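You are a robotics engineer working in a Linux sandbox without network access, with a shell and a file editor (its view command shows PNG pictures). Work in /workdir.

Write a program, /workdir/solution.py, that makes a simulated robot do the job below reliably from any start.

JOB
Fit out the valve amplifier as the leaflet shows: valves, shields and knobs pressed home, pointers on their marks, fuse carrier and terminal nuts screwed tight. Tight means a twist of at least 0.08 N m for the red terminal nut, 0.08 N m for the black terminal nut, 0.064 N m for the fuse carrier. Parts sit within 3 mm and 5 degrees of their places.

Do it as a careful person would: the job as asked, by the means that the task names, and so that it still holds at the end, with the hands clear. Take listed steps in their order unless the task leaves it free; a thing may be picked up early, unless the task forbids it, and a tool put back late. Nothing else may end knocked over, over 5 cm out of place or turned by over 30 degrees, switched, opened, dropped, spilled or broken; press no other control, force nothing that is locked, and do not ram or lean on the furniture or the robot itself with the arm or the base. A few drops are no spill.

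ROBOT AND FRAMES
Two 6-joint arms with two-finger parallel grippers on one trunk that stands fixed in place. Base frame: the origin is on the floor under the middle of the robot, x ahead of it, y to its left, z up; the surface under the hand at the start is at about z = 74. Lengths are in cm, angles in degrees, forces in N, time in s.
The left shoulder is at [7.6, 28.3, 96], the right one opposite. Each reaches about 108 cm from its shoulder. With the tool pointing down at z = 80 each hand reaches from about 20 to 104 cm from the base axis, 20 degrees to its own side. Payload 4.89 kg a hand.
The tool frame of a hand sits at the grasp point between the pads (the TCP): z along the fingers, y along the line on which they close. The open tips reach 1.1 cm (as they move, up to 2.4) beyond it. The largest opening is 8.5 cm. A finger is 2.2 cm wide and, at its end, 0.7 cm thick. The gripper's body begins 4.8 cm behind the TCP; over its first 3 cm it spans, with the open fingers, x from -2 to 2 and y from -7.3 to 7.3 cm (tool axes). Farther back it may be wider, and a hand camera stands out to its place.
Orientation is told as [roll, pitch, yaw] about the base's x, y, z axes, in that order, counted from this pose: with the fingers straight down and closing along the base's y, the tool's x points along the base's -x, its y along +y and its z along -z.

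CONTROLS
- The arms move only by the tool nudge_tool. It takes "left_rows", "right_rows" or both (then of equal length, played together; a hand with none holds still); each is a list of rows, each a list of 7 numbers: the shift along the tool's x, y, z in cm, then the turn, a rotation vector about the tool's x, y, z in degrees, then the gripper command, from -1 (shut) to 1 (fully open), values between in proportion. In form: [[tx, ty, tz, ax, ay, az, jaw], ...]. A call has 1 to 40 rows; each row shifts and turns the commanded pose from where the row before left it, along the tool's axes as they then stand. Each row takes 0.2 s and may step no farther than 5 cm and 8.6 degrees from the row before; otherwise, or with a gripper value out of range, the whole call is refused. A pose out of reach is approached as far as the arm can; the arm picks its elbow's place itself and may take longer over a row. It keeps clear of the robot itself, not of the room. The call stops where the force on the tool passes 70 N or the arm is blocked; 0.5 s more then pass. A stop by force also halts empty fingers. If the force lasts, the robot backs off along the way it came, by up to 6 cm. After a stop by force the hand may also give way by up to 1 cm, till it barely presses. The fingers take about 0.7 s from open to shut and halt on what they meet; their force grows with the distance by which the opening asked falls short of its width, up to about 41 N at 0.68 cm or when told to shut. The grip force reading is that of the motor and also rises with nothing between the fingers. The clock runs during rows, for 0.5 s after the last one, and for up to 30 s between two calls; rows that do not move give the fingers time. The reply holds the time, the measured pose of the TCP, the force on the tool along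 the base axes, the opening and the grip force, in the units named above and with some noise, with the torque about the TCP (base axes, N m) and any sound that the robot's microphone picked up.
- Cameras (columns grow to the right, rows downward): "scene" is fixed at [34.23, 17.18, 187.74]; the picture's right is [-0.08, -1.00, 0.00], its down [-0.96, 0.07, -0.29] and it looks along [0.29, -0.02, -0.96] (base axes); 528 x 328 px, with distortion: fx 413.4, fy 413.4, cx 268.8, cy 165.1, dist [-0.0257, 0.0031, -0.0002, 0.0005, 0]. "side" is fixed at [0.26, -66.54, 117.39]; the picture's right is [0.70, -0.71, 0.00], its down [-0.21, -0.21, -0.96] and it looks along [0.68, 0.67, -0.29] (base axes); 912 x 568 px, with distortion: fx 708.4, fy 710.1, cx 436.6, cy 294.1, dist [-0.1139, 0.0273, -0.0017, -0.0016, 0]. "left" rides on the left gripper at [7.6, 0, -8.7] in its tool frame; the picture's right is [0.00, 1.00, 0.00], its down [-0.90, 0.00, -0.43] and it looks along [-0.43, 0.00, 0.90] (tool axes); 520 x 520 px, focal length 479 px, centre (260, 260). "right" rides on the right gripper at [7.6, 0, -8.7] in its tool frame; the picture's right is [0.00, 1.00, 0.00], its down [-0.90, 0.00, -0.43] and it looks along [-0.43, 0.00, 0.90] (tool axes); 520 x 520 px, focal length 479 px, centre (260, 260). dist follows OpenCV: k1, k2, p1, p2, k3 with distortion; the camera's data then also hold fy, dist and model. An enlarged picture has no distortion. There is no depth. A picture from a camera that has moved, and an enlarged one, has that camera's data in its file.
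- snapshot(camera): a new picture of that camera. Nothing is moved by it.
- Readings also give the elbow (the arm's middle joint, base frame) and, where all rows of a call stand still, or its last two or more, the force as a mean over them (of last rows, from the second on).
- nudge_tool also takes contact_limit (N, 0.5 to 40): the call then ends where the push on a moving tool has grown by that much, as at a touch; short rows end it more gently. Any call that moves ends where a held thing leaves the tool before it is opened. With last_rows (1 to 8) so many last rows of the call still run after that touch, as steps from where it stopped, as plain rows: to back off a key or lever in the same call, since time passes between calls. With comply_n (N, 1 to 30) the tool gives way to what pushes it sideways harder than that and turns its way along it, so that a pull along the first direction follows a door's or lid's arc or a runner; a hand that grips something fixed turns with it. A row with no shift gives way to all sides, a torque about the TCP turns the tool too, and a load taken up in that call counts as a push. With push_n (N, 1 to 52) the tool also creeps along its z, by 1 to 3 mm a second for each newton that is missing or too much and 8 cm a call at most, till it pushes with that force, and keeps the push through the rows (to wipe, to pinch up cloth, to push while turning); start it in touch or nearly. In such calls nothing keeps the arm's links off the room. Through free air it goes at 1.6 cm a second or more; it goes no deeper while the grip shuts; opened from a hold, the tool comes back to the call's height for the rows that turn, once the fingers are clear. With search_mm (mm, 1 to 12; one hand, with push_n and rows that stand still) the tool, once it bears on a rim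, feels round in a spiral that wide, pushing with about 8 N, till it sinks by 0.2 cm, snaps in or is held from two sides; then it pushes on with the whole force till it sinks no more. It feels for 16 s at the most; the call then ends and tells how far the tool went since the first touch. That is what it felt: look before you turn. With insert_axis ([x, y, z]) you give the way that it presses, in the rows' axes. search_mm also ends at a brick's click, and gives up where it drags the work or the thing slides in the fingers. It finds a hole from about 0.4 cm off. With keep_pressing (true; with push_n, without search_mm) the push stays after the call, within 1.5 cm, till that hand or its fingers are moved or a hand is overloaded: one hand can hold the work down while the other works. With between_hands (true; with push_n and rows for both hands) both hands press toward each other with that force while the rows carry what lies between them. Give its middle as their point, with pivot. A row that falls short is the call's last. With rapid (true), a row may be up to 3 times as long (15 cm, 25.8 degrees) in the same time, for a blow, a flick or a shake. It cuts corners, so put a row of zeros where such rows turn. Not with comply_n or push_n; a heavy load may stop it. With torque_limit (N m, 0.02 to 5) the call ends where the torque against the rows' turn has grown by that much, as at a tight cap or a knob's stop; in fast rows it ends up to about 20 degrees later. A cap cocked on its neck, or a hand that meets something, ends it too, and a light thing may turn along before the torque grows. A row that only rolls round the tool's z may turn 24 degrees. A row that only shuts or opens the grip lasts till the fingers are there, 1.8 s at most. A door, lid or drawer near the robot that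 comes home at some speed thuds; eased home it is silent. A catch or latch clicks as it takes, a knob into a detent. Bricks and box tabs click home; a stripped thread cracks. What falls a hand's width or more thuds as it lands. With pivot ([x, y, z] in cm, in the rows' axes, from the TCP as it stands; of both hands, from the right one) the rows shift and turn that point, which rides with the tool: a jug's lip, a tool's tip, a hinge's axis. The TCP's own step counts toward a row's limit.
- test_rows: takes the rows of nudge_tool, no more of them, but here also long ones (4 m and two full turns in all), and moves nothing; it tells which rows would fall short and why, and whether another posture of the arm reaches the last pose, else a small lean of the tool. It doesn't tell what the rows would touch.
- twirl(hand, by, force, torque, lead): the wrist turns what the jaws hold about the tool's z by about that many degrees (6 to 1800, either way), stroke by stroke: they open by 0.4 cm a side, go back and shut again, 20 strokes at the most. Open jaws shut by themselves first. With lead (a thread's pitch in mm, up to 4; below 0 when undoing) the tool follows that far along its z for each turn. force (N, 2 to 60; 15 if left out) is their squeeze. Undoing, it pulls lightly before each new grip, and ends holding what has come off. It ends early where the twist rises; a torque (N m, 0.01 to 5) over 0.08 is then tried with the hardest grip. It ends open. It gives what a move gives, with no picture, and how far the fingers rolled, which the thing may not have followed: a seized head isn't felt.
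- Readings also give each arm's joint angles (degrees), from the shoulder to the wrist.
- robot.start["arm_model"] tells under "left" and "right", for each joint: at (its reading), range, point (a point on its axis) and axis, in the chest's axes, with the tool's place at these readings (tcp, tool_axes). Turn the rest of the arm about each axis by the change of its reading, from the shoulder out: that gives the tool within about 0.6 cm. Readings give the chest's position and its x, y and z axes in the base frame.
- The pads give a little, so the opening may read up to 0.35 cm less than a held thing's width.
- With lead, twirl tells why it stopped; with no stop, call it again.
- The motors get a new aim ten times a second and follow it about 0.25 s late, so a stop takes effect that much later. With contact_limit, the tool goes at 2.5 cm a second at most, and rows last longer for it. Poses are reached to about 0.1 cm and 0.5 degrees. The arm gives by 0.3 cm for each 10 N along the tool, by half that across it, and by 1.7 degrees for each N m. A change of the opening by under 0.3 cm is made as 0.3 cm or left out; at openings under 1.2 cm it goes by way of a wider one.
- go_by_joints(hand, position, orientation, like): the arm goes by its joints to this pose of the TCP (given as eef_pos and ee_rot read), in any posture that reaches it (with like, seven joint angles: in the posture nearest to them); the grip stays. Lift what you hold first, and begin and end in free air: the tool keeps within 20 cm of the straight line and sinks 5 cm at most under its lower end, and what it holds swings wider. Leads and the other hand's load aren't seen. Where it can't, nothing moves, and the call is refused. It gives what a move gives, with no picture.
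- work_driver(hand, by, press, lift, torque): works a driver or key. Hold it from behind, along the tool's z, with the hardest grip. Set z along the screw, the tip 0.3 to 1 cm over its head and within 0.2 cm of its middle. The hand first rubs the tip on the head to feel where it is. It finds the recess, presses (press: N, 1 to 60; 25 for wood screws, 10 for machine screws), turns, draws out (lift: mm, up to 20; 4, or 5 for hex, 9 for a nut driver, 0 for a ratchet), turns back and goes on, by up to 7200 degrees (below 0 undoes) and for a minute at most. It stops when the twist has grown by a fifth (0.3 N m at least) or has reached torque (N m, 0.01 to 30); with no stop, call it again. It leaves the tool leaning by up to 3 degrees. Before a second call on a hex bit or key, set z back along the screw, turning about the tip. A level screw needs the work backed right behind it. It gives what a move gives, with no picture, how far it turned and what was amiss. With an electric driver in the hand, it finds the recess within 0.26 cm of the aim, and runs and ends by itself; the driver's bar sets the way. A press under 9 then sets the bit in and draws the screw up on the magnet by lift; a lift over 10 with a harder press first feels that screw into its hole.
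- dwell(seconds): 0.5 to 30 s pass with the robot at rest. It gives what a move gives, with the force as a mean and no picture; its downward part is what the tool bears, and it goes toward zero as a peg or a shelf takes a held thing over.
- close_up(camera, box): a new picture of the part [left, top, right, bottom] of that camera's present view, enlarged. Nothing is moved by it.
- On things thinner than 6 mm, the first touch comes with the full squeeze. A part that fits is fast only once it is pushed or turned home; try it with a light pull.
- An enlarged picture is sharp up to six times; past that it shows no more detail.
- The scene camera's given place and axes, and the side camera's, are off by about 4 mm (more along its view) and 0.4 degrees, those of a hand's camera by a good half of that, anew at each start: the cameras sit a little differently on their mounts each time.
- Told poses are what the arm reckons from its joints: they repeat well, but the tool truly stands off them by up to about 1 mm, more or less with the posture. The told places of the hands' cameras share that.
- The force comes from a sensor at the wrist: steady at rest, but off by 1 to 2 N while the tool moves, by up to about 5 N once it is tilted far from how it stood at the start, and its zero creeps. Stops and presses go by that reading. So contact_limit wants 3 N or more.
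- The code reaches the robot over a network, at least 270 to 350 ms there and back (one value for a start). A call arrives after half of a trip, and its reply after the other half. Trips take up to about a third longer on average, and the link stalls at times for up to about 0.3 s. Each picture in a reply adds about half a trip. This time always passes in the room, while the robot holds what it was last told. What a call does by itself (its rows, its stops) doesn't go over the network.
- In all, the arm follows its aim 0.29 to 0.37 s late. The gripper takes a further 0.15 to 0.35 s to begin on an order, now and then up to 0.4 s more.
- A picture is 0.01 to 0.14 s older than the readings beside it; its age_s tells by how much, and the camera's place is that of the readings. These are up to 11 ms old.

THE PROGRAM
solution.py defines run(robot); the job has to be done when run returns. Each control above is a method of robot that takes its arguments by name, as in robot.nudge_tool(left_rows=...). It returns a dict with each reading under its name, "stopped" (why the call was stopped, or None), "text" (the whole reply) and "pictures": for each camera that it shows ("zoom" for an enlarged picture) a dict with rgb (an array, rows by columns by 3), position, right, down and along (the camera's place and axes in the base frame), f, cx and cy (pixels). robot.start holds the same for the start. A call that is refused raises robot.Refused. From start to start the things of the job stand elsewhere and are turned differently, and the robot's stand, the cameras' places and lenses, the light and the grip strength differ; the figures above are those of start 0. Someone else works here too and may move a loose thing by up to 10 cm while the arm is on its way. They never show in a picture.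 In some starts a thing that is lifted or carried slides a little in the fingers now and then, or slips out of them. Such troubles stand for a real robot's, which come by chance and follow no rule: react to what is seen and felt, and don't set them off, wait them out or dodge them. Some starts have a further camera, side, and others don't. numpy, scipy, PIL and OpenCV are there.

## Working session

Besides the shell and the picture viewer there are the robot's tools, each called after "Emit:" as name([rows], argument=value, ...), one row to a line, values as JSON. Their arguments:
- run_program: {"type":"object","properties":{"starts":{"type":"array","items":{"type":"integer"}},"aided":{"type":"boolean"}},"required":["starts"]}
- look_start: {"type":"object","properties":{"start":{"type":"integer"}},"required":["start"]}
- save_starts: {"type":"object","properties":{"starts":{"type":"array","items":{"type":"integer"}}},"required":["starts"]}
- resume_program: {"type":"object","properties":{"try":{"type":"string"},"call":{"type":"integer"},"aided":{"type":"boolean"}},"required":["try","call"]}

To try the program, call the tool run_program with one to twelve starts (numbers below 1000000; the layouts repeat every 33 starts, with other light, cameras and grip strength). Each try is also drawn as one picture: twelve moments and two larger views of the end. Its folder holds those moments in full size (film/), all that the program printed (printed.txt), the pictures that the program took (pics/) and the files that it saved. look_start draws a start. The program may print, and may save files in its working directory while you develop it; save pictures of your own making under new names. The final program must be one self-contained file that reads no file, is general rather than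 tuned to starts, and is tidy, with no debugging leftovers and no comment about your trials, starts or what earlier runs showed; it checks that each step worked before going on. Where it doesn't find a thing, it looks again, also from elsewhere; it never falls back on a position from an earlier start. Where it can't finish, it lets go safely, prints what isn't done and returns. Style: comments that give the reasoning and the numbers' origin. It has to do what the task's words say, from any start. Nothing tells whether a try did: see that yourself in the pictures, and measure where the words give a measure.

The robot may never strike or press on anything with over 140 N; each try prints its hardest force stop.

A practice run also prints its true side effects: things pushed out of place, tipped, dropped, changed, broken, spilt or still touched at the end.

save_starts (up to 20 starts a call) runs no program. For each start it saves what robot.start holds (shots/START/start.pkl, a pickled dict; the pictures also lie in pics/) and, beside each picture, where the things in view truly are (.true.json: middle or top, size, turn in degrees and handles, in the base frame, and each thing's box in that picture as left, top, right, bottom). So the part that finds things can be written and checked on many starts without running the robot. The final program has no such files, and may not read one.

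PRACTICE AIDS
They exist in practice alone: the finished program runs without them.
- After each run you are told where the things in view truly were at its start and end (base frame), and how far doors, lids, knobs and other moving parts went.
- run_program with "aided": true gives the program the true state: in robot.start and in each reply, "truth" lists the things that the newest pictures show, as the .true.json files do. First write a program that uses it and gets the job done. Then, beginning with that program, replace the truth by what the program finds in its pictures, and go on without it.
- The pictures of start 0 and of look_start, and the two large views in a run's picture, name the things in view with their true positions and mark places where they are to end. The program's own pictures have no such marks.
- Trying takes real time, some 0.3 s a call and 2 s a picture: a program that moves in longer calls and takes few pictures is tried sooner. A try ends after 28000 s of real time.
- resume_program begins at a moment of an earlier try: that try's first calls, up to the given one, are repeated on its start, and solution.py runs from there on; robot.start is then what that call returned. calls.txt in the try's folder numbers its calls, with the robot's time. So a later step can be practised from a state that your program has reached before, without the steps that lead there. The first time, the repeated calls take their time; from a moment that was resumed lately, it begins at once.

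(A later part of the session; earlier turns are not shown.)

```bash
cd /workdir; cat src/80_looking.py
```

```text
# ----------------------------------------------------------------------------
# Looking
# ----------------------------------------------------------------------------

# The left camera's tour; the right one's is its mirror image. Each stop has a target in
# the bench frame, a distance, the camera's lean and the way it leans, and for three views
# of the chassis the way that the picture's foot faces, so that the mount can be told.
TOUR = [((-27, 13, 0), 42, 0, 0, None),
        ((-3, 5, DECK), 27, 25, 180, 0),
        ((-3, 6, DECK), 25, 15, 200, -100),
        ((-3, 8, DECK), 25, 30, 120, 90),
        ((10, 27, 0), 40, 10, 120, None),
        ((13, 41, 0), 42, 12, 150, None),
        ((-3, 44, 0), 42, 0, 0, None),
        ((-25, 38, 0), 42, 0, 0, None),
        ((-9, 24, 0), 40, 20, 180, None)]
# From this near a pixel is under half a millimetre, and the fingertips stay 8 cm off.
CLOSE, WIDE = 21, 38
# From here one hand looks at the other's work, with its fingers 20 cm clear of it.
ACROSS = 33


def leaning(lean, towards):
    return np.cos(np.radians(lean)) * UP + np.sin(np.radians(lean)) * heading(towards)


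class Scout:
    """Takes the pictures that tell where things are, and keeps the bench up to date."""

    def __init__(self, link, bench, arms):
        self.link, self.bench, self.arms = link, bench, arms
        self.casts = {}
        self.last_seen = {}  # for each shape, where a part went missing

    def arm_for(self, point):
        return self.arms["left" if point[1] > 0 else "right"]

    def prepare(self, view):
        view.expect(self.bench.obstacles(but=self.bench.loose()))
        classify(view, self.casts[view.source])
        return view

    def look(self, arm, target, distance, cost, facing=None):
        """Moves a camera to look at the target, and takes a picture."""
        arm.other.park()
        if not arm.look_at(target, distance, cost, facing):
            raise Trouble(f"the {arm.hand} camera can't get near enough to look")
        # Out here the fingers can open again, which they do as the arm moves on.
        arm.asked_opening = FULL_OPENING
        return arm.picture()

    def tour(self):
        views = []
        for arm in self.arms.values():
            side = SIDE[arm.hand]
            for (x, y, z), distance, lean, towards, facing in TOUR:
                target, wish = self.bench.at(x, side * y, z), self.bench.frame.R @ leaning(lean, side * towards)
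                views.append(self.look(arm, target, distance, lambda eyes: angle(eyes - target, wish) / 12,
                                       None if facing is None else heading(side * facing)))
        return views

    def scene(self):
        return View(self.link.call("snapshot", camera="scene")["pictures"]["scene"], "scene")

    def locate_bench(self):
        """Finds the board from above and then the chassis from close by. If that fails,
        the board is sought afresh, with the arms out of the way and in the hands'
        pictures too. Gives those pictures and the mounts of their cameras."""
        views, overview = [], View(self.link.robot.start["pictures"]["scene"], "scene")
        for _ in range(3):
            self.bench.frame, outline = find_board([overview] + views)
            if outline > 0.35:
                views = self.tour()
                find_sockets(self.bench, views)
                mounts, edges = calibrate(self.bench, views)
                if edges > 0.55:
                    return views, mounts
            for arm in self.arms.values():
                arm.park()
            overview = self.scene()
        raise Trouble("the chassis does not show clearly in the pictures")

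    def survey(self):
        """Finds the chassis, the cameras' mounts, the leaflet, the cloths and the parts."""
        bench = self.bench
        views, mounts = self.locate_bench()
        for view in views:
            view.expect(bench.furniture()[:-2])
        for hand, arm in self.arms.items():
            arm.mount = mounts[hand]
            self.casts[hand] = colour_cast([view for view in views if view.source == hand])
        for view in views:
            classify(view, self.casts[view.source])
        leaflet, outline = find_leaflet(bench, views)
        bench.leaflet = leaflet if outline > 0.3 else None
        views = [self.prepare(view) for view in views]
        bench.cloths = find_cloths(bench, views)
        bench.parts += find_parts(bench, views, KIT)

    def views_of(self, point, distance, axis=UP):
        """Pictures of a place, one after the other, each from a new side. Something that
        lies there along this axis is seen from its two ends first."""
        obstacles = [a for a in self.bench.obstacles() if a.distance(point) > 1]
        used = []

        def cost(eyes):
            rays = unit(eyes - point)
            costs = np.abs(angle(rays, UP) - 36) / 20 + 4 * hidden(obstacles, point, eyes)
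            costs += sum(np.maximum(50 - angle(rays, ray), 0) / 12 for ray in used)
            if len(used) < 2 and abs(axis[2]) < 0.5:
                end = -np.sign(dot(used[0], axis)) * dot(rays, axis) if used else np.abs(dot(rays, axis))
                costs += 4 * np.maximum(0.6 - end, 0)
            return costs

        arm = self.arm_for(point)
        while True:
            view = self.prepare(self.look(arm, point, distance, cost))
            used.append(unit(view.camera.p - point))
            yield view

    def forget(self, part):
        self.bench.parts.remove(part)
        self.last_seen[part.shape] = part.middle

    def examine(self, part):
        """Measures a loose part from close by, with its neighbours. If it is not there
        any more, it is forgotten. Tells whether it is there."""
        views = []
        for view in itertools.islice(self.views_of(part.middle, CLOSE, part.axis), 4):
            views.append(view)
            if len(views) > 1:
                seen, score = measured(self.bench, part, views)
                if score < LEAST_MERIT or (score > SURE_MERIT and way_up_is_clear(seen, views)):
                    break
        if score < CLOSE_MERIT:
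            self.forget(part)
            self.bench.parts += find_parts(self.bench, views, self.bench.missing(), part.middle, 14)
            return False
        part.pose = seen.pose
        for other in self.bench.loose():
            if other is not part and all(view.shows(other.middle) for view in views):
                seen, edges = fitted(other, views, [0.5] * 3 + [0.3] * 3)
                if merit(self.bench, seen, views, edges) > SURE_MERIT:
                    other.pose = seen.pose
        return True

    def search(self, shape):
        """Looks for what is missing till a part of this shape turns up: round where
        one was last seen, and then all over the table."""
        bench, views, last_seen = self.bench, [], self.last_seen.pop(shape, None)
        if last_seen is not None:
            last_seen = np.append(last_seen[:2], TABLE_HEIGHT + 3)
            views += itertools.islice(self.views_of(last_seen, WIDE), 3)
            bench.parts += find_parts(bench, views, bench.missing(), last_seen, 20)
        if shape in bench.missing():
            views += map(self.prepare, self.tour())
            # With so many views it also shows which of the other parts have been moved.
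            bench.parts = [part for part in bench.parts if part.seat]
            bench.parts += find_parts(bench, views, bench.missing())

    def confirm(self, part, view):
        """The loose part as one more view shows it. It rests where it did, so it can
        only have shifted on the level and turned."""
        points, _, seen = part.shape.edges(part.pose.p, part.axis, view.camera.p)
        if (seen & view.shows(points)).sum() < 0.3 * seen.sum():
            return part
        seen, edges = fitted(part, [view], [0.4, 0.4, 0.02, 0.01, 0.01, 0.2])
        if merit(self.bench, seen, [view], edges) < LEAST_MERIT or length(seen.middle - part.middle) > 0.6:
            raise Trouble(f"the {part.shape.name} is no longer where it was")
        return seen

    def put_right(self, view, seat):
        """The view, with its camera put right by the seats in it, this one counting most.
        If they are off by more than a camera can be, it is the chassis that has shifted."""
        bench = self.bench
        loads = [solid for arm in self.arms.values() if arm.held for solid in arm.load().solids()]
        view.expect(bench.obstacles(but=SEATS) + loads)
        outline = bench_outlines(bench, view, SEATS)
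        if len(outline[0]) > 50 and support([find_edges(view, *outline, 0.25)], 0.1) < 0.45:
            drag, edges = find_drag(bench, view)
            spot = np.array([seat.x, seat.y, 0])
            shift = bench.chassis.R @ (drag.p + drag.R @ spot - spot)
            # Across its line of sight a camera can be off by 1.5 mm and 0.7 degrees.
            sight = bench.foot_of(seat) - view.camera.p
            if edges > 0.45 and length(np.cross(shift, unit(sight))) > 0.15 + 0.012 * length(sight):
                bench.drag_chassis(drag)
                view.expect(bench.obstacles(but=SEATS) + loads)
        near = [a for a in SEATS if np.hypot(a.x - seat.x, a.y - seat.y) < 9]
        drift = np.zeros(3)
        for reach in (0.25, 0.15, 0.1):
            outlines = [bench_outlines(bench, view, seats) for seats in (near, [seat])]
            found = [find_edges(view, *outline, reach) for outline in outlines if len(outline[0]) > 5]
            if found:
                step = robust_step(-np.vstack([a.normals for a in found]), found, reach / 2, drift, [0.07] * 3)
                view.camera, view.tool = shifted(view.camera, step), shifted(view.tool, step)
                drift += step
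        return self.prepare(view)

    def view_of_seat(self, arm, seat):
        return self.put_right(arm.picture(), seat)

    def side_views(self, arm, seat):
        """What this arm holds over the seat, as the other hand sees it across the first one's
        line of sight, which tells how far along that line it is. Empty if it can't look."""
        load = arm.load()
        marks = np.vstack([np.linspace(load.pose.p, load.top, 4), self.bench.foot_of(seat) + seat.shape.length * UP])
        sight = compose(arm.pose, CAMERA).p - load.middle
        solids = self.bench.obstacles(but=[seat, *(a for a in self.bench.parts if a.seat is seat)]) + arm.solids()

        def cost(eyes):
            unseen = np.mean([hidden(solids, mark, eyes) for mark in marks], 0)
            apart = angle(eyes - marks[0], sight)
            return np.where((unseen < 0.7) & (np.abs(apart - 90) < 50), 5 * unseen + np.abs(apart - 90) / 25, np.inf)

        views = []
        with suppress(Trouble):
            if arm.other.look_at(marks.mean(0), ACROSS, cost):
                views.append(self.put_right(arm.other.picture(enlarged=True), seat))
        arm.other.park()
        return views

    def inspect(self, part, step, arm=None):
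        """Measures a part that should be on its seat, first from where this arm is. What
        is missing or looks wrong is looked at from other sides too. If the part is not
        there, it is forgotten. Tells whether it is there."""
        bench, seat, views = self.bench, part.seat, []
        others = self.views_of(part.middle, CLOSE)
        for _ in range(3):
            view = self.put_right(arm.picture() if arm and not views else next(others), seat)
            view.expect(bench.obstacles(but=[part]))
            views.append(view)
            seen, edges = seen_on_seat(bench, step, seat, views)
            there = edges > max(bareness(bench, seen, seat, views), LEAST_MERIT)
            if there and edges > SURE_MERIT and not bench.misfit(replace(part, pose=seen.pose), step):
                break
        if there:
            part.pose = seen.pose
        else:
            self.forget(part)
        return there
```

```bash
cd /workdir; cat src/85_handling.py src/90_job.py
```

```text
# ----------------------------------------------------------------------------
# Handling the parts
# ----------------------------------------------------------------------------

# A held part waits this far above its seat while it is measured.
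HOVER = 1.3
# Push fits take 45 N at the most, and the pads hold about 30 N along a part.
START_PUSH, GRIP_PUSH, FINGER_PUSH = 7, 30, 49


class Fitter:
    """The moves that touch a part."""

    def __init__(self, link, bench, arms, scout, planner):
        self.link, self.bench, self.arms = link, bench, arms
        self.scout, self.planner = scout, planner

    def approach(self, part, plan):
        """Lowers the hand onto a loose part, after a last look at it. Gives the arm,
        the pose from which it came down, and the part's pose in the tool frame."""
        arm = self.arms[plan.hand]
        arm.other.park()
        arm.asked_opening = plan.opening
        arm.travel(plan.pick.above)
        view = self.scout.prepare(arm.picture())
        seen = self.scout.confirm(part, view)
        change = compose(seen.pose, inverse(part.pose))
        tool, above = (view.aim(compose(change, pose)) for pose in plan.pick)
        part.pose = seen.pose
        if arm.feel(above, tool, 0.4):
            # Just short of the goal it is only the ground under the fingertips.
            if length(arm.pose.p - tool.p) > 0.35:
                self.planner.failed.append(plan.pick.tool)
                arm.move(above)
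                raise Trouble(f"the hand met something on its way to the {part.shape.name}")
            arm.move(shifted(arm.pose, 0.3 * unit(above.p - tool.p)))
        return arm, above, compose(inverse(arm.pose), view.aim(part.pose))

    def pick(self, part, plan):
        """Takes the part and lifts it. Gives the arm."""
        arm, above, pose = self.approach(part, plan)
        arm.grip(0)
        # The opening may read up to 0.35 cm less than the width.
        if not -0.4 < (opening := arm.opening) - plan.width < 0.25:
            self.planner.failed.append(plan.pick.tool)
            arm.grip(plan.opening)
            arm.move(above)
            raise Trouble(f"the fingers shut to {opening:.1f} cm on the {part.shape.name}")
        arm.take(Part(part.shape, pose))
        self.bench.parts.remove(part)
        arm.move(above)
        return arm

    def shove(self, part, plan):
        """Shoves a part over its ground with the fingertips, unless something holds it up."""
        by = plan.goal.p - part.pose.p
        arm = self.approach(part, plan)[0]
        start, gap = arm.pose, SHOVE_GAP * unit(by)
        arm.feel(start, shifted(start, by + gap), 0.4)
        arm.move(shifted(arm.pose, -gap))
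        part.pose = shifted(part.pose, arm.pose.p - start.p)
        self.withdraw(arm)

    def leave(self, arm, seat=None):
        """Notes the held part as standing where it is now."""
        part = replace(arm.load(), seat=seat)
        self.bench.parts.append(part)
        arm.held = None
        return part

    def withdraw(self, arm):
        arm.move(raised(arm.hand, arm.pose, arm.pose.p[2] + APPROACH))

    def put_down(self, arm):
        """Sets the held part down at a free place, feeling for the table."""
        arm.other.park()
        width = arm.opening
        stop = self.planner.put_down(arm.hand, arm.held, round(width, 1))
        arm.travel(stop.above)
        if not arm.feel(stop.above, shifted(stop.tool, 0.6 * UP), 0.4):
            arm.feel(arm.pose, shifted(stop.tool, -0.3 * UP), 0.15)
        self.leave(arm)
        self.let_go(arm, width)

    def line_up(self, arm, step, seat):
        """The pose of the tool that holds the part just over its seat. The pictures show
        both, so that the errors of the cameras' places drop out. If that pose is far from
        the present one, the hand goes there and looks again."""
        name = step.shape.name
        for _ in range(4):
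            views = [self.scout.view_of_seat(arm, seat), *self.scout.side_views(arm, seat)]
            seen, edges = in_hand(arm.held, views)
            if edges < LEAST_MERIT:
                raise Trouble(f"the {name} can't be made out between the fingers")
            arm.held = seen
            now = compose(views[0].tool, seen.pose)
            goal = shifted(self.bench.home(step, seat), (step.rim - step.home + HOVER) * UP)
            if step.shape is not KNOB:
                goal = Pose(goal.p, swung(now, UP, now.p).R)
            tool = views[0].aim(compose(goal, inverse(seen.pose)))
            ends = stack([tool, shifted(tool, -HOVER * UP)])
            if arm.room(ends, arm.obstacles(), with_load=False).min() < -0.1:
                raise Trouble(f"the {name} has slid too far in the fingers")
            if length(goal.p - now.p) < 0.45 and length(turn_between(goal.R, now.R)) < 3:
                return tool
            arm.move(tool)
        raise Trouble(f"the {name} does not come to rest over the {seat.name}")

    def insert(self, arm, plan, step, seat):
        """Lowers the held part into its seat. A push fit is pushed home as far as the
        grip can, and a threaded part is set on its thread. Gives the part."""
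        snaps, travel = self.link.snaps, step.rim - step.home - step.thread
        force = START_PUSH if step.thread else GRIP_PUSH
        arm.travel(raised(arm.hand, plan.put.tool, plan.put.tool.p[2] + travel + HOVER))
        for attempt in range(3):
            start = self.line_up(arm, step, seat)
            end = shifted(start, -(HOVER + travel) * UP)
            arm.feel(start, shifted(end, -0.6 * UP), 0.2 if travel < 3 else 0.3)
            short = arm.pose.p[2] - end.p[2]
            # A shield has half a millimetre of play round its socket, so it has to feel its
            # way over that. Other parts do so only as a last resort, since it tugs at the chassis.
            if short > 0.5 and (attempt == 2 or (step.shape is SHIELD and short < 1.3)):
                arm.push(force, search_mm=3)
            elif short > 0.2 or not step.thread:
                arm.push(force)
            short, snapped = arm.pose.p[2] - end.p[2], self.link.snaps > snaps
            # A nut that goes down too far has gone beside its post.
            if abs(short) < 0.35 if step.thread else snapped or short < min(travel - 0.3, 1.3):
                part = self.leave(arm, seat)
                part.fast = snapped and not step.thread
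                return part
            arm.move(start)
        self.planner.failed.append(plan.put.tool)
        raise Trouble(f"the {step.shape.name} does not find its way onto the {seat.name}")

    def come_down(self, part, height, width, **wishes):
        """Lowers a hand from above till its fingertips are at this height on a part that
        stands on its seat: open round it if it is this wide there, else shut. Gives the arm."""
        tips = part.pose.p + height * part.axis
        hand, stop = self.planner.from_above(part, tips, width, 0.55 if width else 0.05, **wishes)
        if hand is None:
            raise Trouble(f"no hand can get at the {part.shape.name} from above")
        arm = self.arms[hand]
        arm.other.park()
        arm.travel(shifted(stop.above, 0.5 * UP))
        arm.grip(width and width + 1.1)
        view = self.scout.view_of_seat(arm, part.seat)
        tool, above = map(view.aim, stop)
        if arm.feel(above, tool, 0.3) and width and arm.pose.p[2] > tool.p[2] + 0.4:
            self.planner.failed.append(stop.tool)
            raise Trouble(f"the hand met something on its way to the {part.shape.name}")
        return arm

    def surround(self, part, **wishes):
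        return self.come_down(part, part.shape.handle, part.shape.handle_width, **wishes)

    def let_go(self, arm, width):
        arm.grip(width + 1.1)
        self.withdraw(arm)

    def press(self, part, step):
        """Presses a part home with the shut fingertips on its top. No push fit takes more
        than this, so one that is felt to be right down is fast. Gives the arm."""
        arm = self.come_down(part, part.shape.length, 0)
        top = self.bench.home(step, part.seat).p[2] + part.shape.length
        part.fast = abs(arm.push(FINGER_PUSH) - top) < 0.4
        self.withdraw(arm)
        return arm

    def straighten(self, part):
        """Sets a part upright that leans in its seat, and pushes it in. The open fingers
        nudge it over its foot before they shut. Gives the arm."""
        lean, snaps = part.axis * (X + Y), self.link.snaps
        arm = self.surround(part, closing=unit(lean))
        arm.feel(arm.pose, shifted(arm.pose, -part.shape.handle * lean), 0.1)
        arm.grip(0)
        arm.push(GRIP_PUSH)
        part.fast |= self.link.snaps > snaps
        self.let_go(arm, part.shape.handle_width)
        return arm

    def screw(self, part, step, arm=None):
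        """Screws a part tight, with the hand that still holds it from above if there
        is one. Gives the arm."""
        arm = arm or self.surround(part, rolls=range(0, 181, 15))
        if part.fast:
            # It went tight before it was home, so it sits askew: back it off first.
            arm.twirl(-720, 2 * step.torque)
        # A call gives about three turns, and the longest thread has six and a half.
        # It is tight once a fresh grip can't turn it any farther.
        rolled = (arm.twirl(1800, step.torque) for _ in range(7))
        part.fast = any(degrees is not None and degrees < 60 for degrees in rolled)
        self.withdraw(arm)
        return arm

    def turn_to_mark(self, knob):
        """Turns a knob on its shaft till it points at its mark. Gives the arm."""
        error = self.bench.pointer_error(knob)
        arm = self.surround(knob, rolls=(0, -15 * round(error / 15)))
        arm.grip(0)
        arm.move(Pose(arm.pose.p, turn(error * UP) @ arm.pose.R))
        self.let_go(arm, KNOB.handle_width)
        return arm
# ----------------------------------------------------------------------------
# The job
# ----------------------------------------------------------------------------

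# Moves and mishaps allowed for one seat. Clearing the way, laying the part down to
# take it anew, setting it in and pressing it come to four without any mishap.
ATTEMPTS = 14


class Job:
    def __init__(self, robot):
        self.link, self.bench = Link(robot), Bench()
        self.arms = {hand: Arm(hand, self.link, self.bench) for hand in HANDS}
        self.arms["left"].other, self.arms["right"].other = self.arms["right"], self.arms["left"]
        self.scout, self.planner = Scout(self.link, self.bench, self.arms), Planner(self.bench)
        self.fitter = Fitter(self.link, self.bench, self.arms, self.scout, self.planner)
        self.to_do = [(step, seat) for step in STEPS for seat in step.seats]
        # A knob turns at a touch, and the later steps bring the hands close to them.
        self.to_do += [(step, seat) for step, seat in self.to_do if step.shape is KNOB]

    def next_part(self, step):
        """A loose part for this step, just examined. Of like parts, the left one
        goes to the left seat, so that the arms keep to their sides."""
        onward = step.seats[-1].y - step.seats[0].y
        for _ in range(4):
            if step.shape in self.bench.missing():
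                self.scout.search(step.shape)
            if parts := self.bench.loose(step.shape):
                part = min(parts, key=lambda part: onward * self.bench.local(part.middle)[1])
                if self.scout.examine(part):
                    return part
        raise Trouble(f"the {step.shape.name} is nowhere to be seen")

    def clear_the_way(self, part):
        """Frees a part that no hand can take well, by shoving it out or by taking a neighbour
        away. Tells whether either can be done."""
        if plan := self.planner.way_out(part):
            self.fitter.shove(part, plan)
        elif other := self.planner.in_the_way(part):
            if self.scout.examine(other) and (aside := self.planner.aside(other)):
                self.fitter.put_down(self.fitter.pick(other, aside))
        return bool(plan or other)

    def fetch(self, step, seat):
        """Brings a part to the seat, or else does what has to come first."""
        part = self.next_part(step)
        plan, straight = self.planner.next_move(part, step, seat)
        if plan is None and self.clear_the_way(part):
            return
        plan = plan or self.planner.aside(part, limit=np.inf)
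        if plan is None:
            raise Trouble(f"no hand can get at the {part.shape.name}")
        if not straight:
            self.fitter.put_down(self.fitter.pick(part, plan))
        else:
            arm = self.fitter.pick(part, plan)
            part = self.fitter.insert(arm, plan, step, seat)
            if step.thread and angle(arm.pose.R[:, 2], -UP) < 2:
                self.fitter.screw(part, step, arm)
            else:
                arm.grip(plan.opening)
                self.fitter.withdraw(arm)
            self.scout.inspect(part, step, arm)

    def make_good(self, part, step):
        """Does what a part on its seat still needs."""
        if abs(self.bench.pointer_error(part)) > ANGLE_TOLERANCE:
            arm = self.fitter.turn_to_mark(part)
        elif step.thread:
            arm = self.fitter.screw(part, step)
        elif angle(part.axis, UP) > ANGLE_TOLERANCE:
            arm = self.fitter.straighten(part)
        else:
            arm = self.fitter.press(part, step)
        self.scout.inspect(part, step, arm)

    def free_hands(self):
        """Gets the hands out of narrow places and empty, after something went wrong."""
        for arm in self.arms.values():
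            if arm.held and not arm.holds():
                self.scout.last_seen[arm.held.shape] = arm.load().pose.p
                arm.held = None
            if arm.room(stack([arm.pose]), arm.obstacles())[0] < 1:
                with suppress(Trouble):
                    self.fitter.withdraw(arm)
            if arm.held:
                self.fitter.put_down(arm)

    def take_stock(self, step, seat):
        """Frees the hands, and looks at what should be on the seat. A part that was lost
        over its seat may have fallen into it."""
        self.free_hands()
        bench, lost_at = self.bench, self.scout.last_seen.get(step.shape)
        part, home = bench.on_seat(step, seat), bench.home(step, seat)
        if not part and step.shape in bench.missing() and lost_at is not None and length((lost_at - home.p)[:2]) < 1.5:
            part = Part(step.shape, home, seat)
            bench.parts.append(part)
        if part:
            self.scout.inspect(part, step)

    def fit(self, step, seat):
        """Works at one seat till its part is home, whatever goes wrong on the way."""
        unsure = True
        for _ in range(ATTEMPTS):
            try:
                if unsure:
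                    self.take_stock(step, seat)
                unsure, part = False, self.bench.on_seat(step, seat)
                if part is None:
                    problem = f"the {step.shape.name} is not on the {seat.name}"
                    self.fetch(step, seat)
                elif flaw := self.bench.flaw(part, step):
                    problem = f"the {step.shape.name} {flaw}"
                    self.make_good(part, step)
                else:
                    return
            except Trouble as trouble:
                unsure, problem = True, trouble
        raise Trouble(problem)

    def work(self):
        self.scout.survey()
        while self.to_do:
            self.fit(*self.to_do[0])
            self.to_do.pop(0)

    def finish(self):
        self.free_hands()
        for arm in self.arms.values():
            arm.park()


def run(robot):
    job = Job(robot)
    for stage in (job.work, job.finish):
        try:
            stage()
        except Trouble as trouble:
            print(f"Stopped: {trouble}.")
    for shape, seat in dict.fromkeys((step.shape, seat) for step, seat in job.to_do):
        print(f"Not done: the {shape.name} on the {seat.name}.")
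    if not job.to_do:
        print("The amplifier is fitted out.")
```

```bash
cd /workdir; cat src/60_finding.py
```

```text
# ----------------------------------------------------------------------------
# Finding the bench
# ----------------------------------------------------------------------------

def find_board(views):
    """The bench frame to about a centimetre, from the green mat's outline: the
    mat is green but for the chassis and racks, and the table round it is not.
    Gives the frame and a score from 0 to 1."""
    xy = grid(np.arange(-25, 18, 2.1), np.arange(-46, 47, 2.7))
    marks = np.column_stack([xy, ground_height(xy)])
    green = within(xy, GREEN_MAT) & (marks[:, 2] == MAT)
    weights = np.where(green, 1 / green.sum(), -1 / (~green).sum())
    greenness = []
    for view in views:
        r, g, b = np.moveaxis(view.colour, -1, 0)
        greenness.append(np.clip((np.minimum(g - r, g - b) + 0.03) / 0.12, 0, 1))

    def score(guesses):
        x, y, yaw = guesses.T
        points = place(level_frame(x, y, TABLE_HEIGHT, yaw), marks)
        seen = []
        for view, image in zip(views, greenness):
            pixels = view.project(points)[0]
            seen.append(sample(image, pixels) * view.frames(pixels))
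        return np.max(seen, 0) @ weights

    guesses = grid(np.arange(50, 106, 5), np.arange(-40, 41, 5), np.arange(-36, 37, 12))
    guesses = guesses[np.argsort(-score(guesses))[:6]]
    guesses, scores = climb(score, guesses, (2.5, 2.5, 5), rounds=9)
    x, y, yaw = guesses[scores.argmax()]
    return level_frame(x, y, TABLE_HEIGHT, yaw), scores.max()


def find_sockets(bench, views):
    """Corrects the bench frame to a few millimetres by the sockets' dark holes in
    their white rings. Gives the mean contrast between the two."""
    sockets = POWERS + PREAMPS
    circle = heading(middles(8) * 360)
    marks = np.array([[a.x, a.y, DECK + a.shape.length] + share * a.shape.radius * circle
                      for share in (0.25, 0.78) for a in sockets]).reshape(-1, 3)
    for view in views:
        view.expect(bench.furniture())
    shown = [view.shows(place(bench.frame, marks)).reshape(2, -1).all(0) for view in views]

    def score(guesses):
        x, y, yaw = guesses.T
        points = place(level_frame(x, y, TABLE_HEIGHT, yaw), marks)
        total = 0
        for view, seen in zip(views, shown):
            hole, ring = np.split(sample(view.colour[..., 1], view.project(points)[0]), 2, -1)
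            total = total + np.clip(ring - hole, -0.5, 0.7) @ seen
        return total / max(np.sum(shown), 40)

    steps = np.arange(-2.8, 2.9, 0.4)
    guesses = [*bench.frame.p[:2], bearing(bench.frame.R[:, 0])] + grid(steps, steps, (-2, 0, 2))
    guesses, scores = climb(score, guesses[np.argsort(-score(guesses))[:2]], (0.3, 0.3, 1))
    x, y, yaw = guesses[scores.argmax()]
    bench.frame = level_frame(x, y, TABLE_HEIGHT, yaw)
    return scores.max()


def straight_edge(start, end, spacing):
    """Points along a line, and their tangents."""
    start, end = np.array(start, float), np.array(end, float)
    shares = middles(max(3, round(length(end - start) / spacing)))[:, None]
    return start + shares * (end - start), np.tile(unit(end - start), (len(shares), 1))


def board_lines():
    """The outlines of the mat and of the racks' tops, in the bench frame."""
    lines = []
    for (x0, x1), (y0, y1), (_, z) in [GREEN_MAT, *RACKS]:
        corners = [(x0, y0, z), (x1, y0, z), (x1, y1, z), (x0, y1, z)]
        lines += [straight_edge(corners[k - 1], corners[k], 1.5) for k in range(4)]
    return map(np.concatenate, zip(*lines))


def bench_outlines(bench, view, seats, with_board=False):
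    """The edges of these seats that the view should show: points and tangents."""
    outlines = [seat.shape.edges(bench.foot_of(seat), bench.frame.R[:, 2], view.camera.p)
                for seat in seats]
    if with_board:
        points, tangents = board_lines()
        outlines.append((place(bench.frame, points), tangents @ bench.frame.R.T, points[:, 2] > 0))
    points, tangents, seen = map(np.concatenate, zip(*outlines))
    seen &= view.shows(points)
    return points[seen], tangents[seen]


def coarse_shift(view, points, tangents, reach):
    """The shift of the camera across its view that lays the edges best on the picture's."""
    steps = np.linspace(-reach, reach, 15)
    shifts = grid(steps, steps, [0]) @ view.camera.R.T
    return shifts[crispness(view, points - shifts[:, None], tangents, reach / 8).sum(-1).argmax()]


def calibrate(bench, views):
    """Fits the bench frame and the mounts of the hands' cameras together to the
    bench's edges. Seen from several sides they can't stand in for each other.
    Gives the mounts."""
    # The leeways are the data sheet's: the bench, each mount, each posture's own error.
    leeway = [2, 2, 0.3, 1e-4, 1e-4, 0.05] + 2 * ([0.2] * 3 + [0.004] * 3) + [0.05] * 3 * len(views)
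    drift = np.zeros(len(leeway))
    for k, view in enumerate(views):
        view.expect(bench.furniture())
        points, tangents = bench_outlines(bench, view, SEATS)
        if len(points) > 100:
            drift[18 + 3 * k:21 + 3 * k] = coarse_shift(view, points, tangents, 1.1)
    # The board's edges run in close pairs, so they join in only once the fit is near.
    for reach, with_board in ((0.25, False), (0.3, False), (0.25, False), (0.25, True),
                              (0.15, True), (0.1, True), (0.1, True)):
        mounts = {hand: moved(IDENTITY, drift[6 * k + 6:6 * k + 12], np.zeros(3))
                  for k, hand in enumerate(HANDS)}
        found, jacobian = [], []
        for k, view in enumerate(views):
            own, mount = slice(18 + 3 * k, 21 + 3 * k), 6 + 6 * HANDS.index(view.source)
            view.camera = shifted(compose(view.told, mounts[view.source]), drift[own])
            points, tangents = bench_outlines(bench, view, SEATS, with_board)
            if len(points) > (10 if with_board else 100):
                found.append(find_edges(view, points, tangents, reach))
                block = np.zeros((len(points), len(leeway)))
                block[:, :6] = slopes(found[-1], bench.frame.p)
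                block[:, mount:mount + 6] = -slopes(found[-1], view.camera.p) @ np.kron(np.eye(2), view.camera.R)
                block[:, own] = -found[-1].normals
                jacobian.append(block)
        if not found:
            raise Trouble("the chassis is in none of the hands' pictures")
        step = robust_step(np.vstack(jacobian), found, 0.5 * reach, drift, leeway)
        bench.frame = moved(bench.frame, step[:6], bench.frame.p)
        drift += step
    return mounts, support(found)


def find_drag(bench, view):
    """The shift of the chassis that lays its seats best on the picture's edges, and their
    support. It is sought within 3 cm, which is half the distance between like seats."""
    points, tangents = bench_outlines(bench, view, SEATS)
    points, tangents = place(inverse(bench.chassis), points), tangents @ bench.chassis.R

    def outline(guesses):
        x, y, yaw = guesses.T
        frame = compose(bench.chassis, level_frame(x, y, 0, yaw))
        return place(frame, points), tangents @ np.swapaxes(frame.R, -1, -2)

    def score(guesses, width=0.08):
        return crispness(view, *outline(guesses), width).mean(-1)

    steps = np.arange(-3, 3.1, 0.3)
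    guesses = grid(steps, steps, np.arange(-9, 10, 1.5))
    guesses = guesses[np.argsort(-np.concatenate([score(a, 0.2) for a in np.split(guesses, 21)]))[:12]]
    guesses, scores = climb(score, guesses, (0.2, 0.2, 1), rounds=8)
    x, y, yaw = best = guesses[scores.argmax()]
    return level_frame(x, y, 0, yaw), support([find_edges(view, *outline(best), 0.12)])


def find_leaflet(bench, views):
    """The leaflet's frame, from its base sheet's outline: bare wood shows just outside
    it in some view, and in none just inside. The views must expect no leaflet."""
    def outline(grow):
        w = LEAFLET_HALF_WIDTH + grow
        corners = [(LEAFLET_DEPTH - 4, w, 0), (-grow, w, 0), (-grow, -w, 0), (LEAFLET_DEPTH - 4, -w, 0)]
        return np.vstack([a + middles(10)[:, None] * np.subtract(b, a) for a, b in zip(corners, corners[1:])])

    marks = np.array([outline(grow) for grow in (0.3, 1.2, -0.3, -1.2)]).reshape(-1, 3)
    cells = grid(np.arange(8, 34, 0.25), np.arange(-36, 36, 0.25), [0])
    wood = np.max([tints_at([view], bench.at(*cells.T))[:, TINTS.index("wood")] for view in views], 0)
    wood = wood.reshape(104, -1).astype(np.float32)

    def score(guesses):
        x, y, yaw = guesses.T
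        points = place(level_frame(x, y, 0, yaw), marks)
        outside, inside = np.split(sample(wood, (points - cells[0])[..., 1::-1] / 0.25), 2, -1)
        return (outside - inside).mean(-1)

    guesses = grid(np.arange(12, 20), np.arange(-9, 10), np.arange(-9, 10, 3))
    guesses, scores = climb(score, guesses[np.argsort(-score(guesses))[:3]], (0.5, 0.5, 1.5))
    x, y, yaw = guesses[scores.argmax()]
    return compose(bench.frame, level_frame(x, y, 0, yaw)), scores.max()


def find_cloths(bench, views):
    """Heaps of whatever else lies on the table: the space that has a strange colour
    in all views, and slopes no more steeply than a crumpled cloth does."""
    ranges = [np.arange(*TABLE[0]), np.arange(*TABLE[1]), np.arange(0.5, 18)]
    cells = grid(*ranges).reshape(*map(len, ranges), 3)
    low = tints_at(views, bench.at(*np.moveaxis(cells[:, :, 1], -1, 0)))[..., TINTS.index("strange")]
    patches, count = ndimage.label(ndimage.binary_opening(low > 0.5, np.ones((2, 2))))
    heaps = []
    for k in range(1, count + 1):
        patch = ndimage.binary_fill_holes(patches == k)
        if patch.sum() > 20:
            filled = patch[..., None] & (ranges[2] < 1.5 + 1.6 * ndimage.distance_transform_edt(patch)[..., None])
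            tints = tints_at(views, bench.at(*cells[filled].T))
            filled[filled] = (tints[:, TINTS.index("strange")] > 0.5) | (tints[:, -1] < 0.5)
            near = ndimage.find_objects(ndimage.binary_dilation(patch, iterations=8).astype(int))[0]
            heaps.append(Heap(bench.frame, cells[near][0, 0, 0], filled[near]))
    return heaps
```

```bash
cd /workdir; cat src/65_parts.py
```

```text
# ----------------------------------------------------------------------------
# Finding the parts
# ----------------------------------------------------------------------------

LEAST_MERIT, CLOSE_MERIT, SURE_MERIT = 0.25, 0.33, 0.45


def part_edges(part, views, reach):
    found = []
    for view in views:
        points, tangents, seen = part.shape.edges(part.pose.p, part.axis, view.camera.p)
        seen = seen & view.shows(points)
        if seen.sum() > 5:
            found.append(find_edges(view, points[seen], tangents[seen], reach))
    return found


def fitted(part, views, leeway, axes=np.eye(3), reaches=(0.4, 0.3, 0.2, 0.12), pivot=0.5):
    """The part moved onto its edges in the views, and their support. It has so much leeway
    along these axes (cm) and about them (radians), at this share of its length."""
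    basis, drift = np.kron(np.eye(2), axes), np.zeros(6)
    for reach in reaches:
        found, about = part_edges(part, views, reach), part.pose.p + pivot * (part.top - part.pose.p)
        if not found:
            return part, 0.0
        jacobian = np.vstack([slopes(edges, about) for edges in found]) @ basis
        step = robust_step(jacobian, found, reach / 2, drift, leeway)
        drift += step
        part = replace(part, pose=moved(part.pose, basis @ step, about))
    return part, support(part_edges(part, views, 0.12))


def poses_of(shape, guesses):
    """Poses from rows of: the middle, and the axis at any length."""
    axes = unit(guesses[:, 3:])
    return Pose(guesses[:, :3] - axes * shape.length / 2, axes_about(axes))


def float_height(bench, shape, poses):
    """How far a part so placed is above the ground."""
    s = np.linspace(0, shape.length, 9)
    axis = poses.R[..., 2]
    points = bench.local(poses.p[:, None] + s[:, None] * axis[:, None])
    radii = np.array([shape.radius_at(a) for a in s]) * length(axis[:, None, :2])
    in_hole = (length(points[:, :1, :2] - RACK_HOLES[:, :2]) < 0.4).any(-1) & (axis[:, 2] > 0.97)
    return (points[..., 2] - radii - ground_height(points)).min(-1) + in_hole * shape.sections[0].s1


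def likeness(bench, shape, poses, views):
    """How well the tints agree with a part so placed, 1 at best, less for floating or sinking."""
    tints = tints_at(views, place(poses, shape.inside))
    agree = np.take_along_axis(tints, shape.inside_tints[None, :, None], -1)[..., 0].mean(-1)
    return agree - 0.3 * np.maximum(np.abs(float_height(bench, shape, poses)) - 0.15, 0)


def outline_score(shape, poses, views, width):
    """The share of a part's edges that have an edge of the pictures within `width`."""
    total, count = 0, 3
    for view in views:
        points, tangents, seen = (a[:, ::2] for a in shape.edges(poses.p, poses.R[..., 2], view.camera.p))
        seen = seen & view.shows(points)
        total = total + (crispness(view, points, tangents, width) * seen).sum(-1)
        count = count + seen.sum(-1)
    return total / count


def thinned(points, spacing):
    """The numbers of those points that keep this far from all earlier ones."""
    left, kept = np.arange(len(points)), []
    while len(left):
        kept.append(left[0])
        left = left[length(points[left] - points[left[0]]) > spacing]
    return np.array(kept, int)


def spots(bench, views, around=None, radius=np.inf):
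    """Points just above the ground where the tints say that something is."""
    xy = grid(np.arange(*TABLE[0], 0.4), np.arange(*TABLE[1], 0.4))
    xy = xy[(length(xy[:, None] - RACK_HOLES[:, :2]) > RACK_HOLES[:, 3] + 0.5).all(-1)]
    points = bench.at(*xy.T, ground_height(xy) + 1.1)
    if around is not None:
        points = points[length((points - around)[:, :2]) < radius]
    tints = tints_at(views, points)
    strength = np.maximum(tints[:, [TINTS.index(a) for a in ("grey", "red", "brown")]].sum(-1),
                          0.7 * tints[:, TINTS.index("dim")])
    points = points[np.argsort(-strength)[:min((strength > 0.3).sum(), 5000)]]
    return points[thinned(points, 0.7)]


def resting_guesses(bench, shape, places):
    """For each place, the ways in which a shape can stand there or lie across it."""
    axes = np.vstack([UP, -UP, heading(middles(24) * 360)])
    guesses = np.dstack(np.broadcast_arrays(*places.T[..., None], *axes.T)).reshape(-1, 6)
    guesses[:, 2] -= float_height(bench, shape, poses_of(shape, guesses))
    return guesses.reshape(len(places), len(axes), 6)


def nearest_views(views, point, count):
    """The views that show the point in most detail."""
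    return sorted((view for view in views if view.shows(point)),
                  key=lambda view: length(view.camera.p - point) / view.f)[:count]


def best_fit(bench, shape, guesses, views):
    """The best fit that these guesses lead to, as (merit, part). The best guess that
    stands, the best on its head and a few that lie each get their chance."""
    def score(rows):
        poses = poses_of(shape, rows)
        return outline_score(shape, poses, views, 0.15) + likeness(bench, shape, poses, views)

    guesses = guesses[np.argsort(-score(guesses))]
    lying = guesses[np.abs(guesses[:, 5]) < 0.5]
    guesses = np.vstack([guesses[guesses[:, 5] > 0.5][:1], guesses[guesses[:, 5] < -0.5][:1],
                         lying[thinned(lying[:, 3:], 0.45)[:4]]])
    lies = np.abs(guesses[:, None, 5:]) < 0.5
    spread = np.where(lies, [0.25, 0.25, 0.1, 0.12, 0.12, 0.01 * shape.length], [0.25, 0.25, 0.05, 0, 0, 0])
    guesses, scores = climb(score, guesses, spread, rounds=4, tries=20)
    fits = [fitted(Part(shape, Pose(*pose)), views, [0.5] * 3 + [0.3] * 3, reaches=(0.3, 0.2, 0.12))
            for pose in zip(*poses_of(shape, guesses[scores > scores.max() - 0.3]))]
    return max(((merit(bench, part, views, edges), part) for part, edges in fits), key=lambda a: a[0])


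def candidates(bench, shape, views, places, count):
    """The shape fitted at the places whose tints suit it best, as (merit, part)."""
    guesses = resting_guesses(bench, shape, places)
    scores = likeness(bench, shape, poses_of(shape, guesses.reshape(-1, 6)), views).reshape(len(places), -1)
    rankings = [(np.s_[:], scores.max(1), count)]
    if shape.large:
        # A standing valve shows little of its tints from above, so its outline counts too.
        standing = np.where(scores[:, 0] > 0.3, scores[:, 0], 0)
        if standing.any():
            poses = poses_of(shape, guesses[standing > 0, 0])
            standing[standing > 0] += 3 * outline_score(shape, poses, views, 0.35)
        rankings.append((np.s_[:1], standing, 4))
    found = []
    for ways, ranking, count in rankings:
        order = np.argsort(-ranking)
        for k in order[thinned(places[order], 0.8 + shape.radius)[:count]]:
            if ranking[k] > 0.3:
                near = (length(places - places[k]) < 1.3)[:, None] & (scores[:, ways] > scores[k, ways].max() - 0.5)
                found.append(best_fit(bench, shape, guesses[:, ways][near], nearest_views(views, places[k], 4)))
    return found


def in_racks(bench, shape, views):
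    """The shape fitted in each rack hole that is made for it, as (merit, part)."""
    plug, found = shape.sections[0], []
    for x, y, z, radius in RACK_HOLES:
        part = Part(shape, Pose(bench.at(x, y, z - plug.s1), bench.frame.R))
        if 0 < radius - plug.r0 < 0.2 and plug.s1 < shape.length - 1.2:
            near = nearest_views(views, part.middle, 4)
            part, edges = fitted(part, near, [0.1] * 3 + [0.03] * 3, reaches=(0.25, 0.15))
            found.append((merit(bench, part, near, edges), part))
    return found


def merit(bench, part, views, edges):
    """How sure it is that the part is there. The edges count most."""
    return edges * (0.4 + 0.6 * max(likeness(bench, part.shape, stack([part.pose]), views)[0], 0))


def overlap(part, solids):
    core = np.linspace(part.pose.p, part.top, 12)[1:-1]
    return min(clearance(solids, *part.spheres()), clearance(solids, core, 0.25)) < -0.45


def find_parts(bench, views, wanted, around=None, radius=np.inf):
    """Looks for these shapes wherever no known part lies. Large shapes come first,
    since a small one can pass for a piece of them. Of each size the sure finds come
    first, which leaves fewer places to try for the rest."""
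    wanted, found = list(wanted), []
    places = spots(bench, views, around, radius)
    for large, least in itertools.product((True, False), (SURE_MERIT, LEAST_MERIT)):
        taken = [solid for part in bench.parts + found for solid in part.solids()]
        places = places[clearance(taken, places[:, None], 0) > 0.2]
        options = []
        for shape in dict.fromkeys(a for a in wanted if a.large == large):
            options += in_racks(bench, shape, views)
            if len(places):
                options += candidates(bench, shape, views, places, 4 + 2 * wanted.count(shape))
        for score, part in sorted(options, key=lambda a: -a[0]):
            if score > least and part.shape in wanted and not overlap(part, taken):
                wanted.remove(part.shape)
                found.append(part)
                taken += part.solids()
    return found


def top_views(part, views):
    """The views that show the part's top face at a slant of 20 degrees or more."""
    return [view for view in views if view.shows(part.top) and angle(view.camera.p - part.top, part.axis) < 70]


def read_pointer(knob, views):
    """The knob with its x along its pointer, a bright bar on its top, and how
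    clearly that shows, from 0 to 1."""
    rolls = knob.pose.R @ turn(np.arange(0, 360, 4)[:, None] * UP)
    marks = grid(np.linspace(0.25, 1.05, 6), (0, -0.25, 0.25), [POINTER_HEIGHT])
    contrast = 0
    for view in views:
        pixels = view.project(place(Pose(knob.pose.p, rolls), marks))[0]
        light = sample(view.colour, pixels).mean(-1).reshape(len(rolls), -1, 3)
        contrast = contrast + np.clip((light[..., 0] - light[..., 1:].max(-1)) / 0.4, 0, 1).mean(-1) / len(views)
    R = rolls[contrast.argmax()]
    # The bar's long edges give its direction. Its offset is left free, so that a
    # small error in the knob's place does not pass for a turn.
    marks = grid(np.linspace(0.25, 1.15, 16), (-POINTER_HALF_WIDTH, POINTER_HALF_WIDTH), [POINTER_HEIGHT])
    for _ in range(3):
        turns = []
        for view in views:
            points = place(Pose(knob.pose.p, R), marks)
            edges = find_edges(view, points, np.tile(R[:, 0], (len(marks), 1)), 0.09)
            terms = np.column_stack([marks[:, 0], marks[:, 1] > 0, marks[:, 1] < 0])
            jacobian = dot(edges.normals, R[:, 1])[:, None] * terms
            turns.append(robust_step(jacobian, [edges], 0.03, np.zeros(3), [1, 0.3, 0.3])[0])
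        R = R @ turn(np.degrees(np.mean(turns)) * UP)
    return replace(knob, pose=Pose(knob.pose.p, R)), contrast.max()


def top_mark(part, views):
    """How clearly what marks a knob's or a shield's top shows there; a half if it can't be seen."""
    views = top_views(part, views)
    if not views or part.shape not in (KNOB, SHIELD):
        return 0.5
    if part.shape is KNOB:
        return read_pointer(part, views)[1]
    rim = heading(middles(24) * 360) @ part.pose.R.T
    return support([find_edges(view, part.top + SHIELD_HOLE * rim, np.cross(part.axis, rim), 0.15)
                    for view in views], 0.07)


def measured(bench, part, views):
    """The part as close views show it, and its merit. From afar a stubby part may
    have been taken to lie any way round, and a shield's ends look alike."""
    options = [fitted(part, views, [0.5] * 3 + [0.3] * 3)[0]]
    if not part.shape.large:
        guesses = resting_guesses(bench, part.shape, part.middle[None])[0]
        options.append(best_fit(bench, part.shape, guesses, views)[1])
    rated = []
    for guess in options + [a.flipped() for a in options]:
        guess, edges = fitted(guess, views, [0.3] * 3 + [0.2] * 3, reaches=(0.3, 0.2, 0.12))
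        score = merit(bench, guess, views, edges)
        rated.append((score + 0.5 * top_mark(guess, views), score, guess))
    _, score, part = max(rated, key=lambda a: a[0])
    if angle(part.axis, UP) < 4:
        # It stands on its foot, so it is as upright as the bench is level.
        part = replace(part, pose=swung(part.pose, UP, part.middle))
    if part.shape is KNOB and top_views(part, views):
        part = read_pointer(part, top_views(part, views))[0]
    return part, score


def way_up_is_clear(part, views):
    return part.shape not in (KNOB, SHIELD) or top_mark(part, views) > 0.58


def in_hand(held, views):
    """The held part, in the tool frame, as the views show it, and its edges' support. The first
    view is its own hand's. The pads keep it in their middle plane, but in that it may have slid,
    and turned about the grip. In one view its distance shows only by its size, which is too unsure
    (a nut is an octagon, 1.85 to 2 cm across): then it is taken to slide only along itself."""
    shape, tool, stereo = held.shape, views[0].tool, len(views) > 1
    own, sight = (np.column_stack([np.cross(Y, a), Y, a]) for a in (held.axis, unit((held.middle - CAMERA.p) * (X + UP))))
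    share = np.clip(dot(1.2 * UP - held.pose.p, held.axis) / shape.length, 0, 1)
    grip = held.pose.p + share * (held.top - held.pose.p)

    def posed(slides):
        turned = turn(slides[:, 2:] * Y)
        return compose(tool, compose(Pose(slides[:, :2] @ own.T[::2] + grip - turned @ grip, turned), held.pose))

    def score(slides):
        return outline_score(shape, posed(slides), views, 0.12) - 0.03 * length(slides * [1, 1, 0.1])

    steps = np.linspace(-1.5, 1.5, 11)
    slides = grid(steps if stereo else [0], steps, np.linspace(-24, 24, 9))
    slides, _ = climb(score, slides[np.argsort(-score(slides))[:4]], (0.15 * stereo, 0.15, 3), rounds=4, tries=20)
    # The part counts as where it was gripped, within a millimetre, unless another
    # place suits clearly better.
    part, edges = fitted(Part(shape, compose(tool, held.pose)), views,
                         [0.1, 0.08, 0.1 if stereo else 0.03, 0.01, 0.04, 0.01], tool.R @ sight, (0.2, 0.15, 0.1), share)
    to_beat = edges + 0.15
    for pose in zip(*posed(slides)):
        other, its_edges = fitted(Part(shape, Pose(*pose)), views,
                                  [0.3 if stereo else 0.03, 0.08, 0.3, 0.01, 0.15, 0.01], tool.R @ own, (0.2, 0.15, 0.1), share)
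        if its_edges > to_beat:
            part, edges, to_beat = other, its_edges, its_edges
    if shape is KNOB:
        part = read_pointer(part, views[:1])[0]
    return Part(shape, compose(inverse(tool), part.pose)), edges


def bareness(bench, part, seat, views):
    """How clearly those edges show that a part on this seat would hide."""
    found = []
    for view in views:
        under = [Part(seat.shape, Pose(bench.foot_of(seat), bench.chassis.R))]
        under += [a for a in bench.parts if a.seat is seat and a.shape is not part.shape]
        points, tangents, seen = under[-1].shape.edges(under[-1].pose.p, UP, view.camera.p)
        seen &= view.shows(points) & hidden(part.solids(), view.camera.p, points + 0.1 * UP)
        if seen.sum() > 5:
            found.append(find_edges(view, points[seen], tangents[seen], 0.12))
    return support(found)


def seen_on_seat(bench, step, seat, views):
    """The step's part as the views show it on this seat, and its edges' support. From above
    its height shows poorly, so it counts as home unless another height suits clearly better."""
    home, shape = bench.home(step, seat), step.shape

    def posed(guesses):
        axes = unit(np.column_stack([np.radians(guesses[:, :2]), np.ones(len(guesses))]))
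        return Pose(home.p + guesses[:, 2:] * UP, axes_about(axes, home.R[:, 0]))

    # Only a tall part can lean by much: its foot has a little play in the seat.
    leans = np.arange(-6, 7, 1.5) if shape.length > 5 else [0]
    best, most = None, -1
    for height in np.arange(0, step.rim - step.home + 0.2, 0.25):
        guesses = posed(grid(leans, leans, [height]))
        guess = Part(shape, pick_out(guesses, outline_score(shape, guesses, views, 0.1).argmax()))
        part, edges = fitted(guess, views, [0.05, 0.05, 0.15 if height else 0.08, 0.03, 0.03, 0.01],
                             reaches=(0.2, 0.15, 0.1), pivot=0.1)
        if edges - 0.05 * (height > 0) > most:
            best, most = (part, edges), edges - 0.05 * (height > 0)
    part, edges = best
    if shape is KNOB and top_views(part, views):
        part = read_pointer(part, top_views(part, views))[0]
    return part, edges
```

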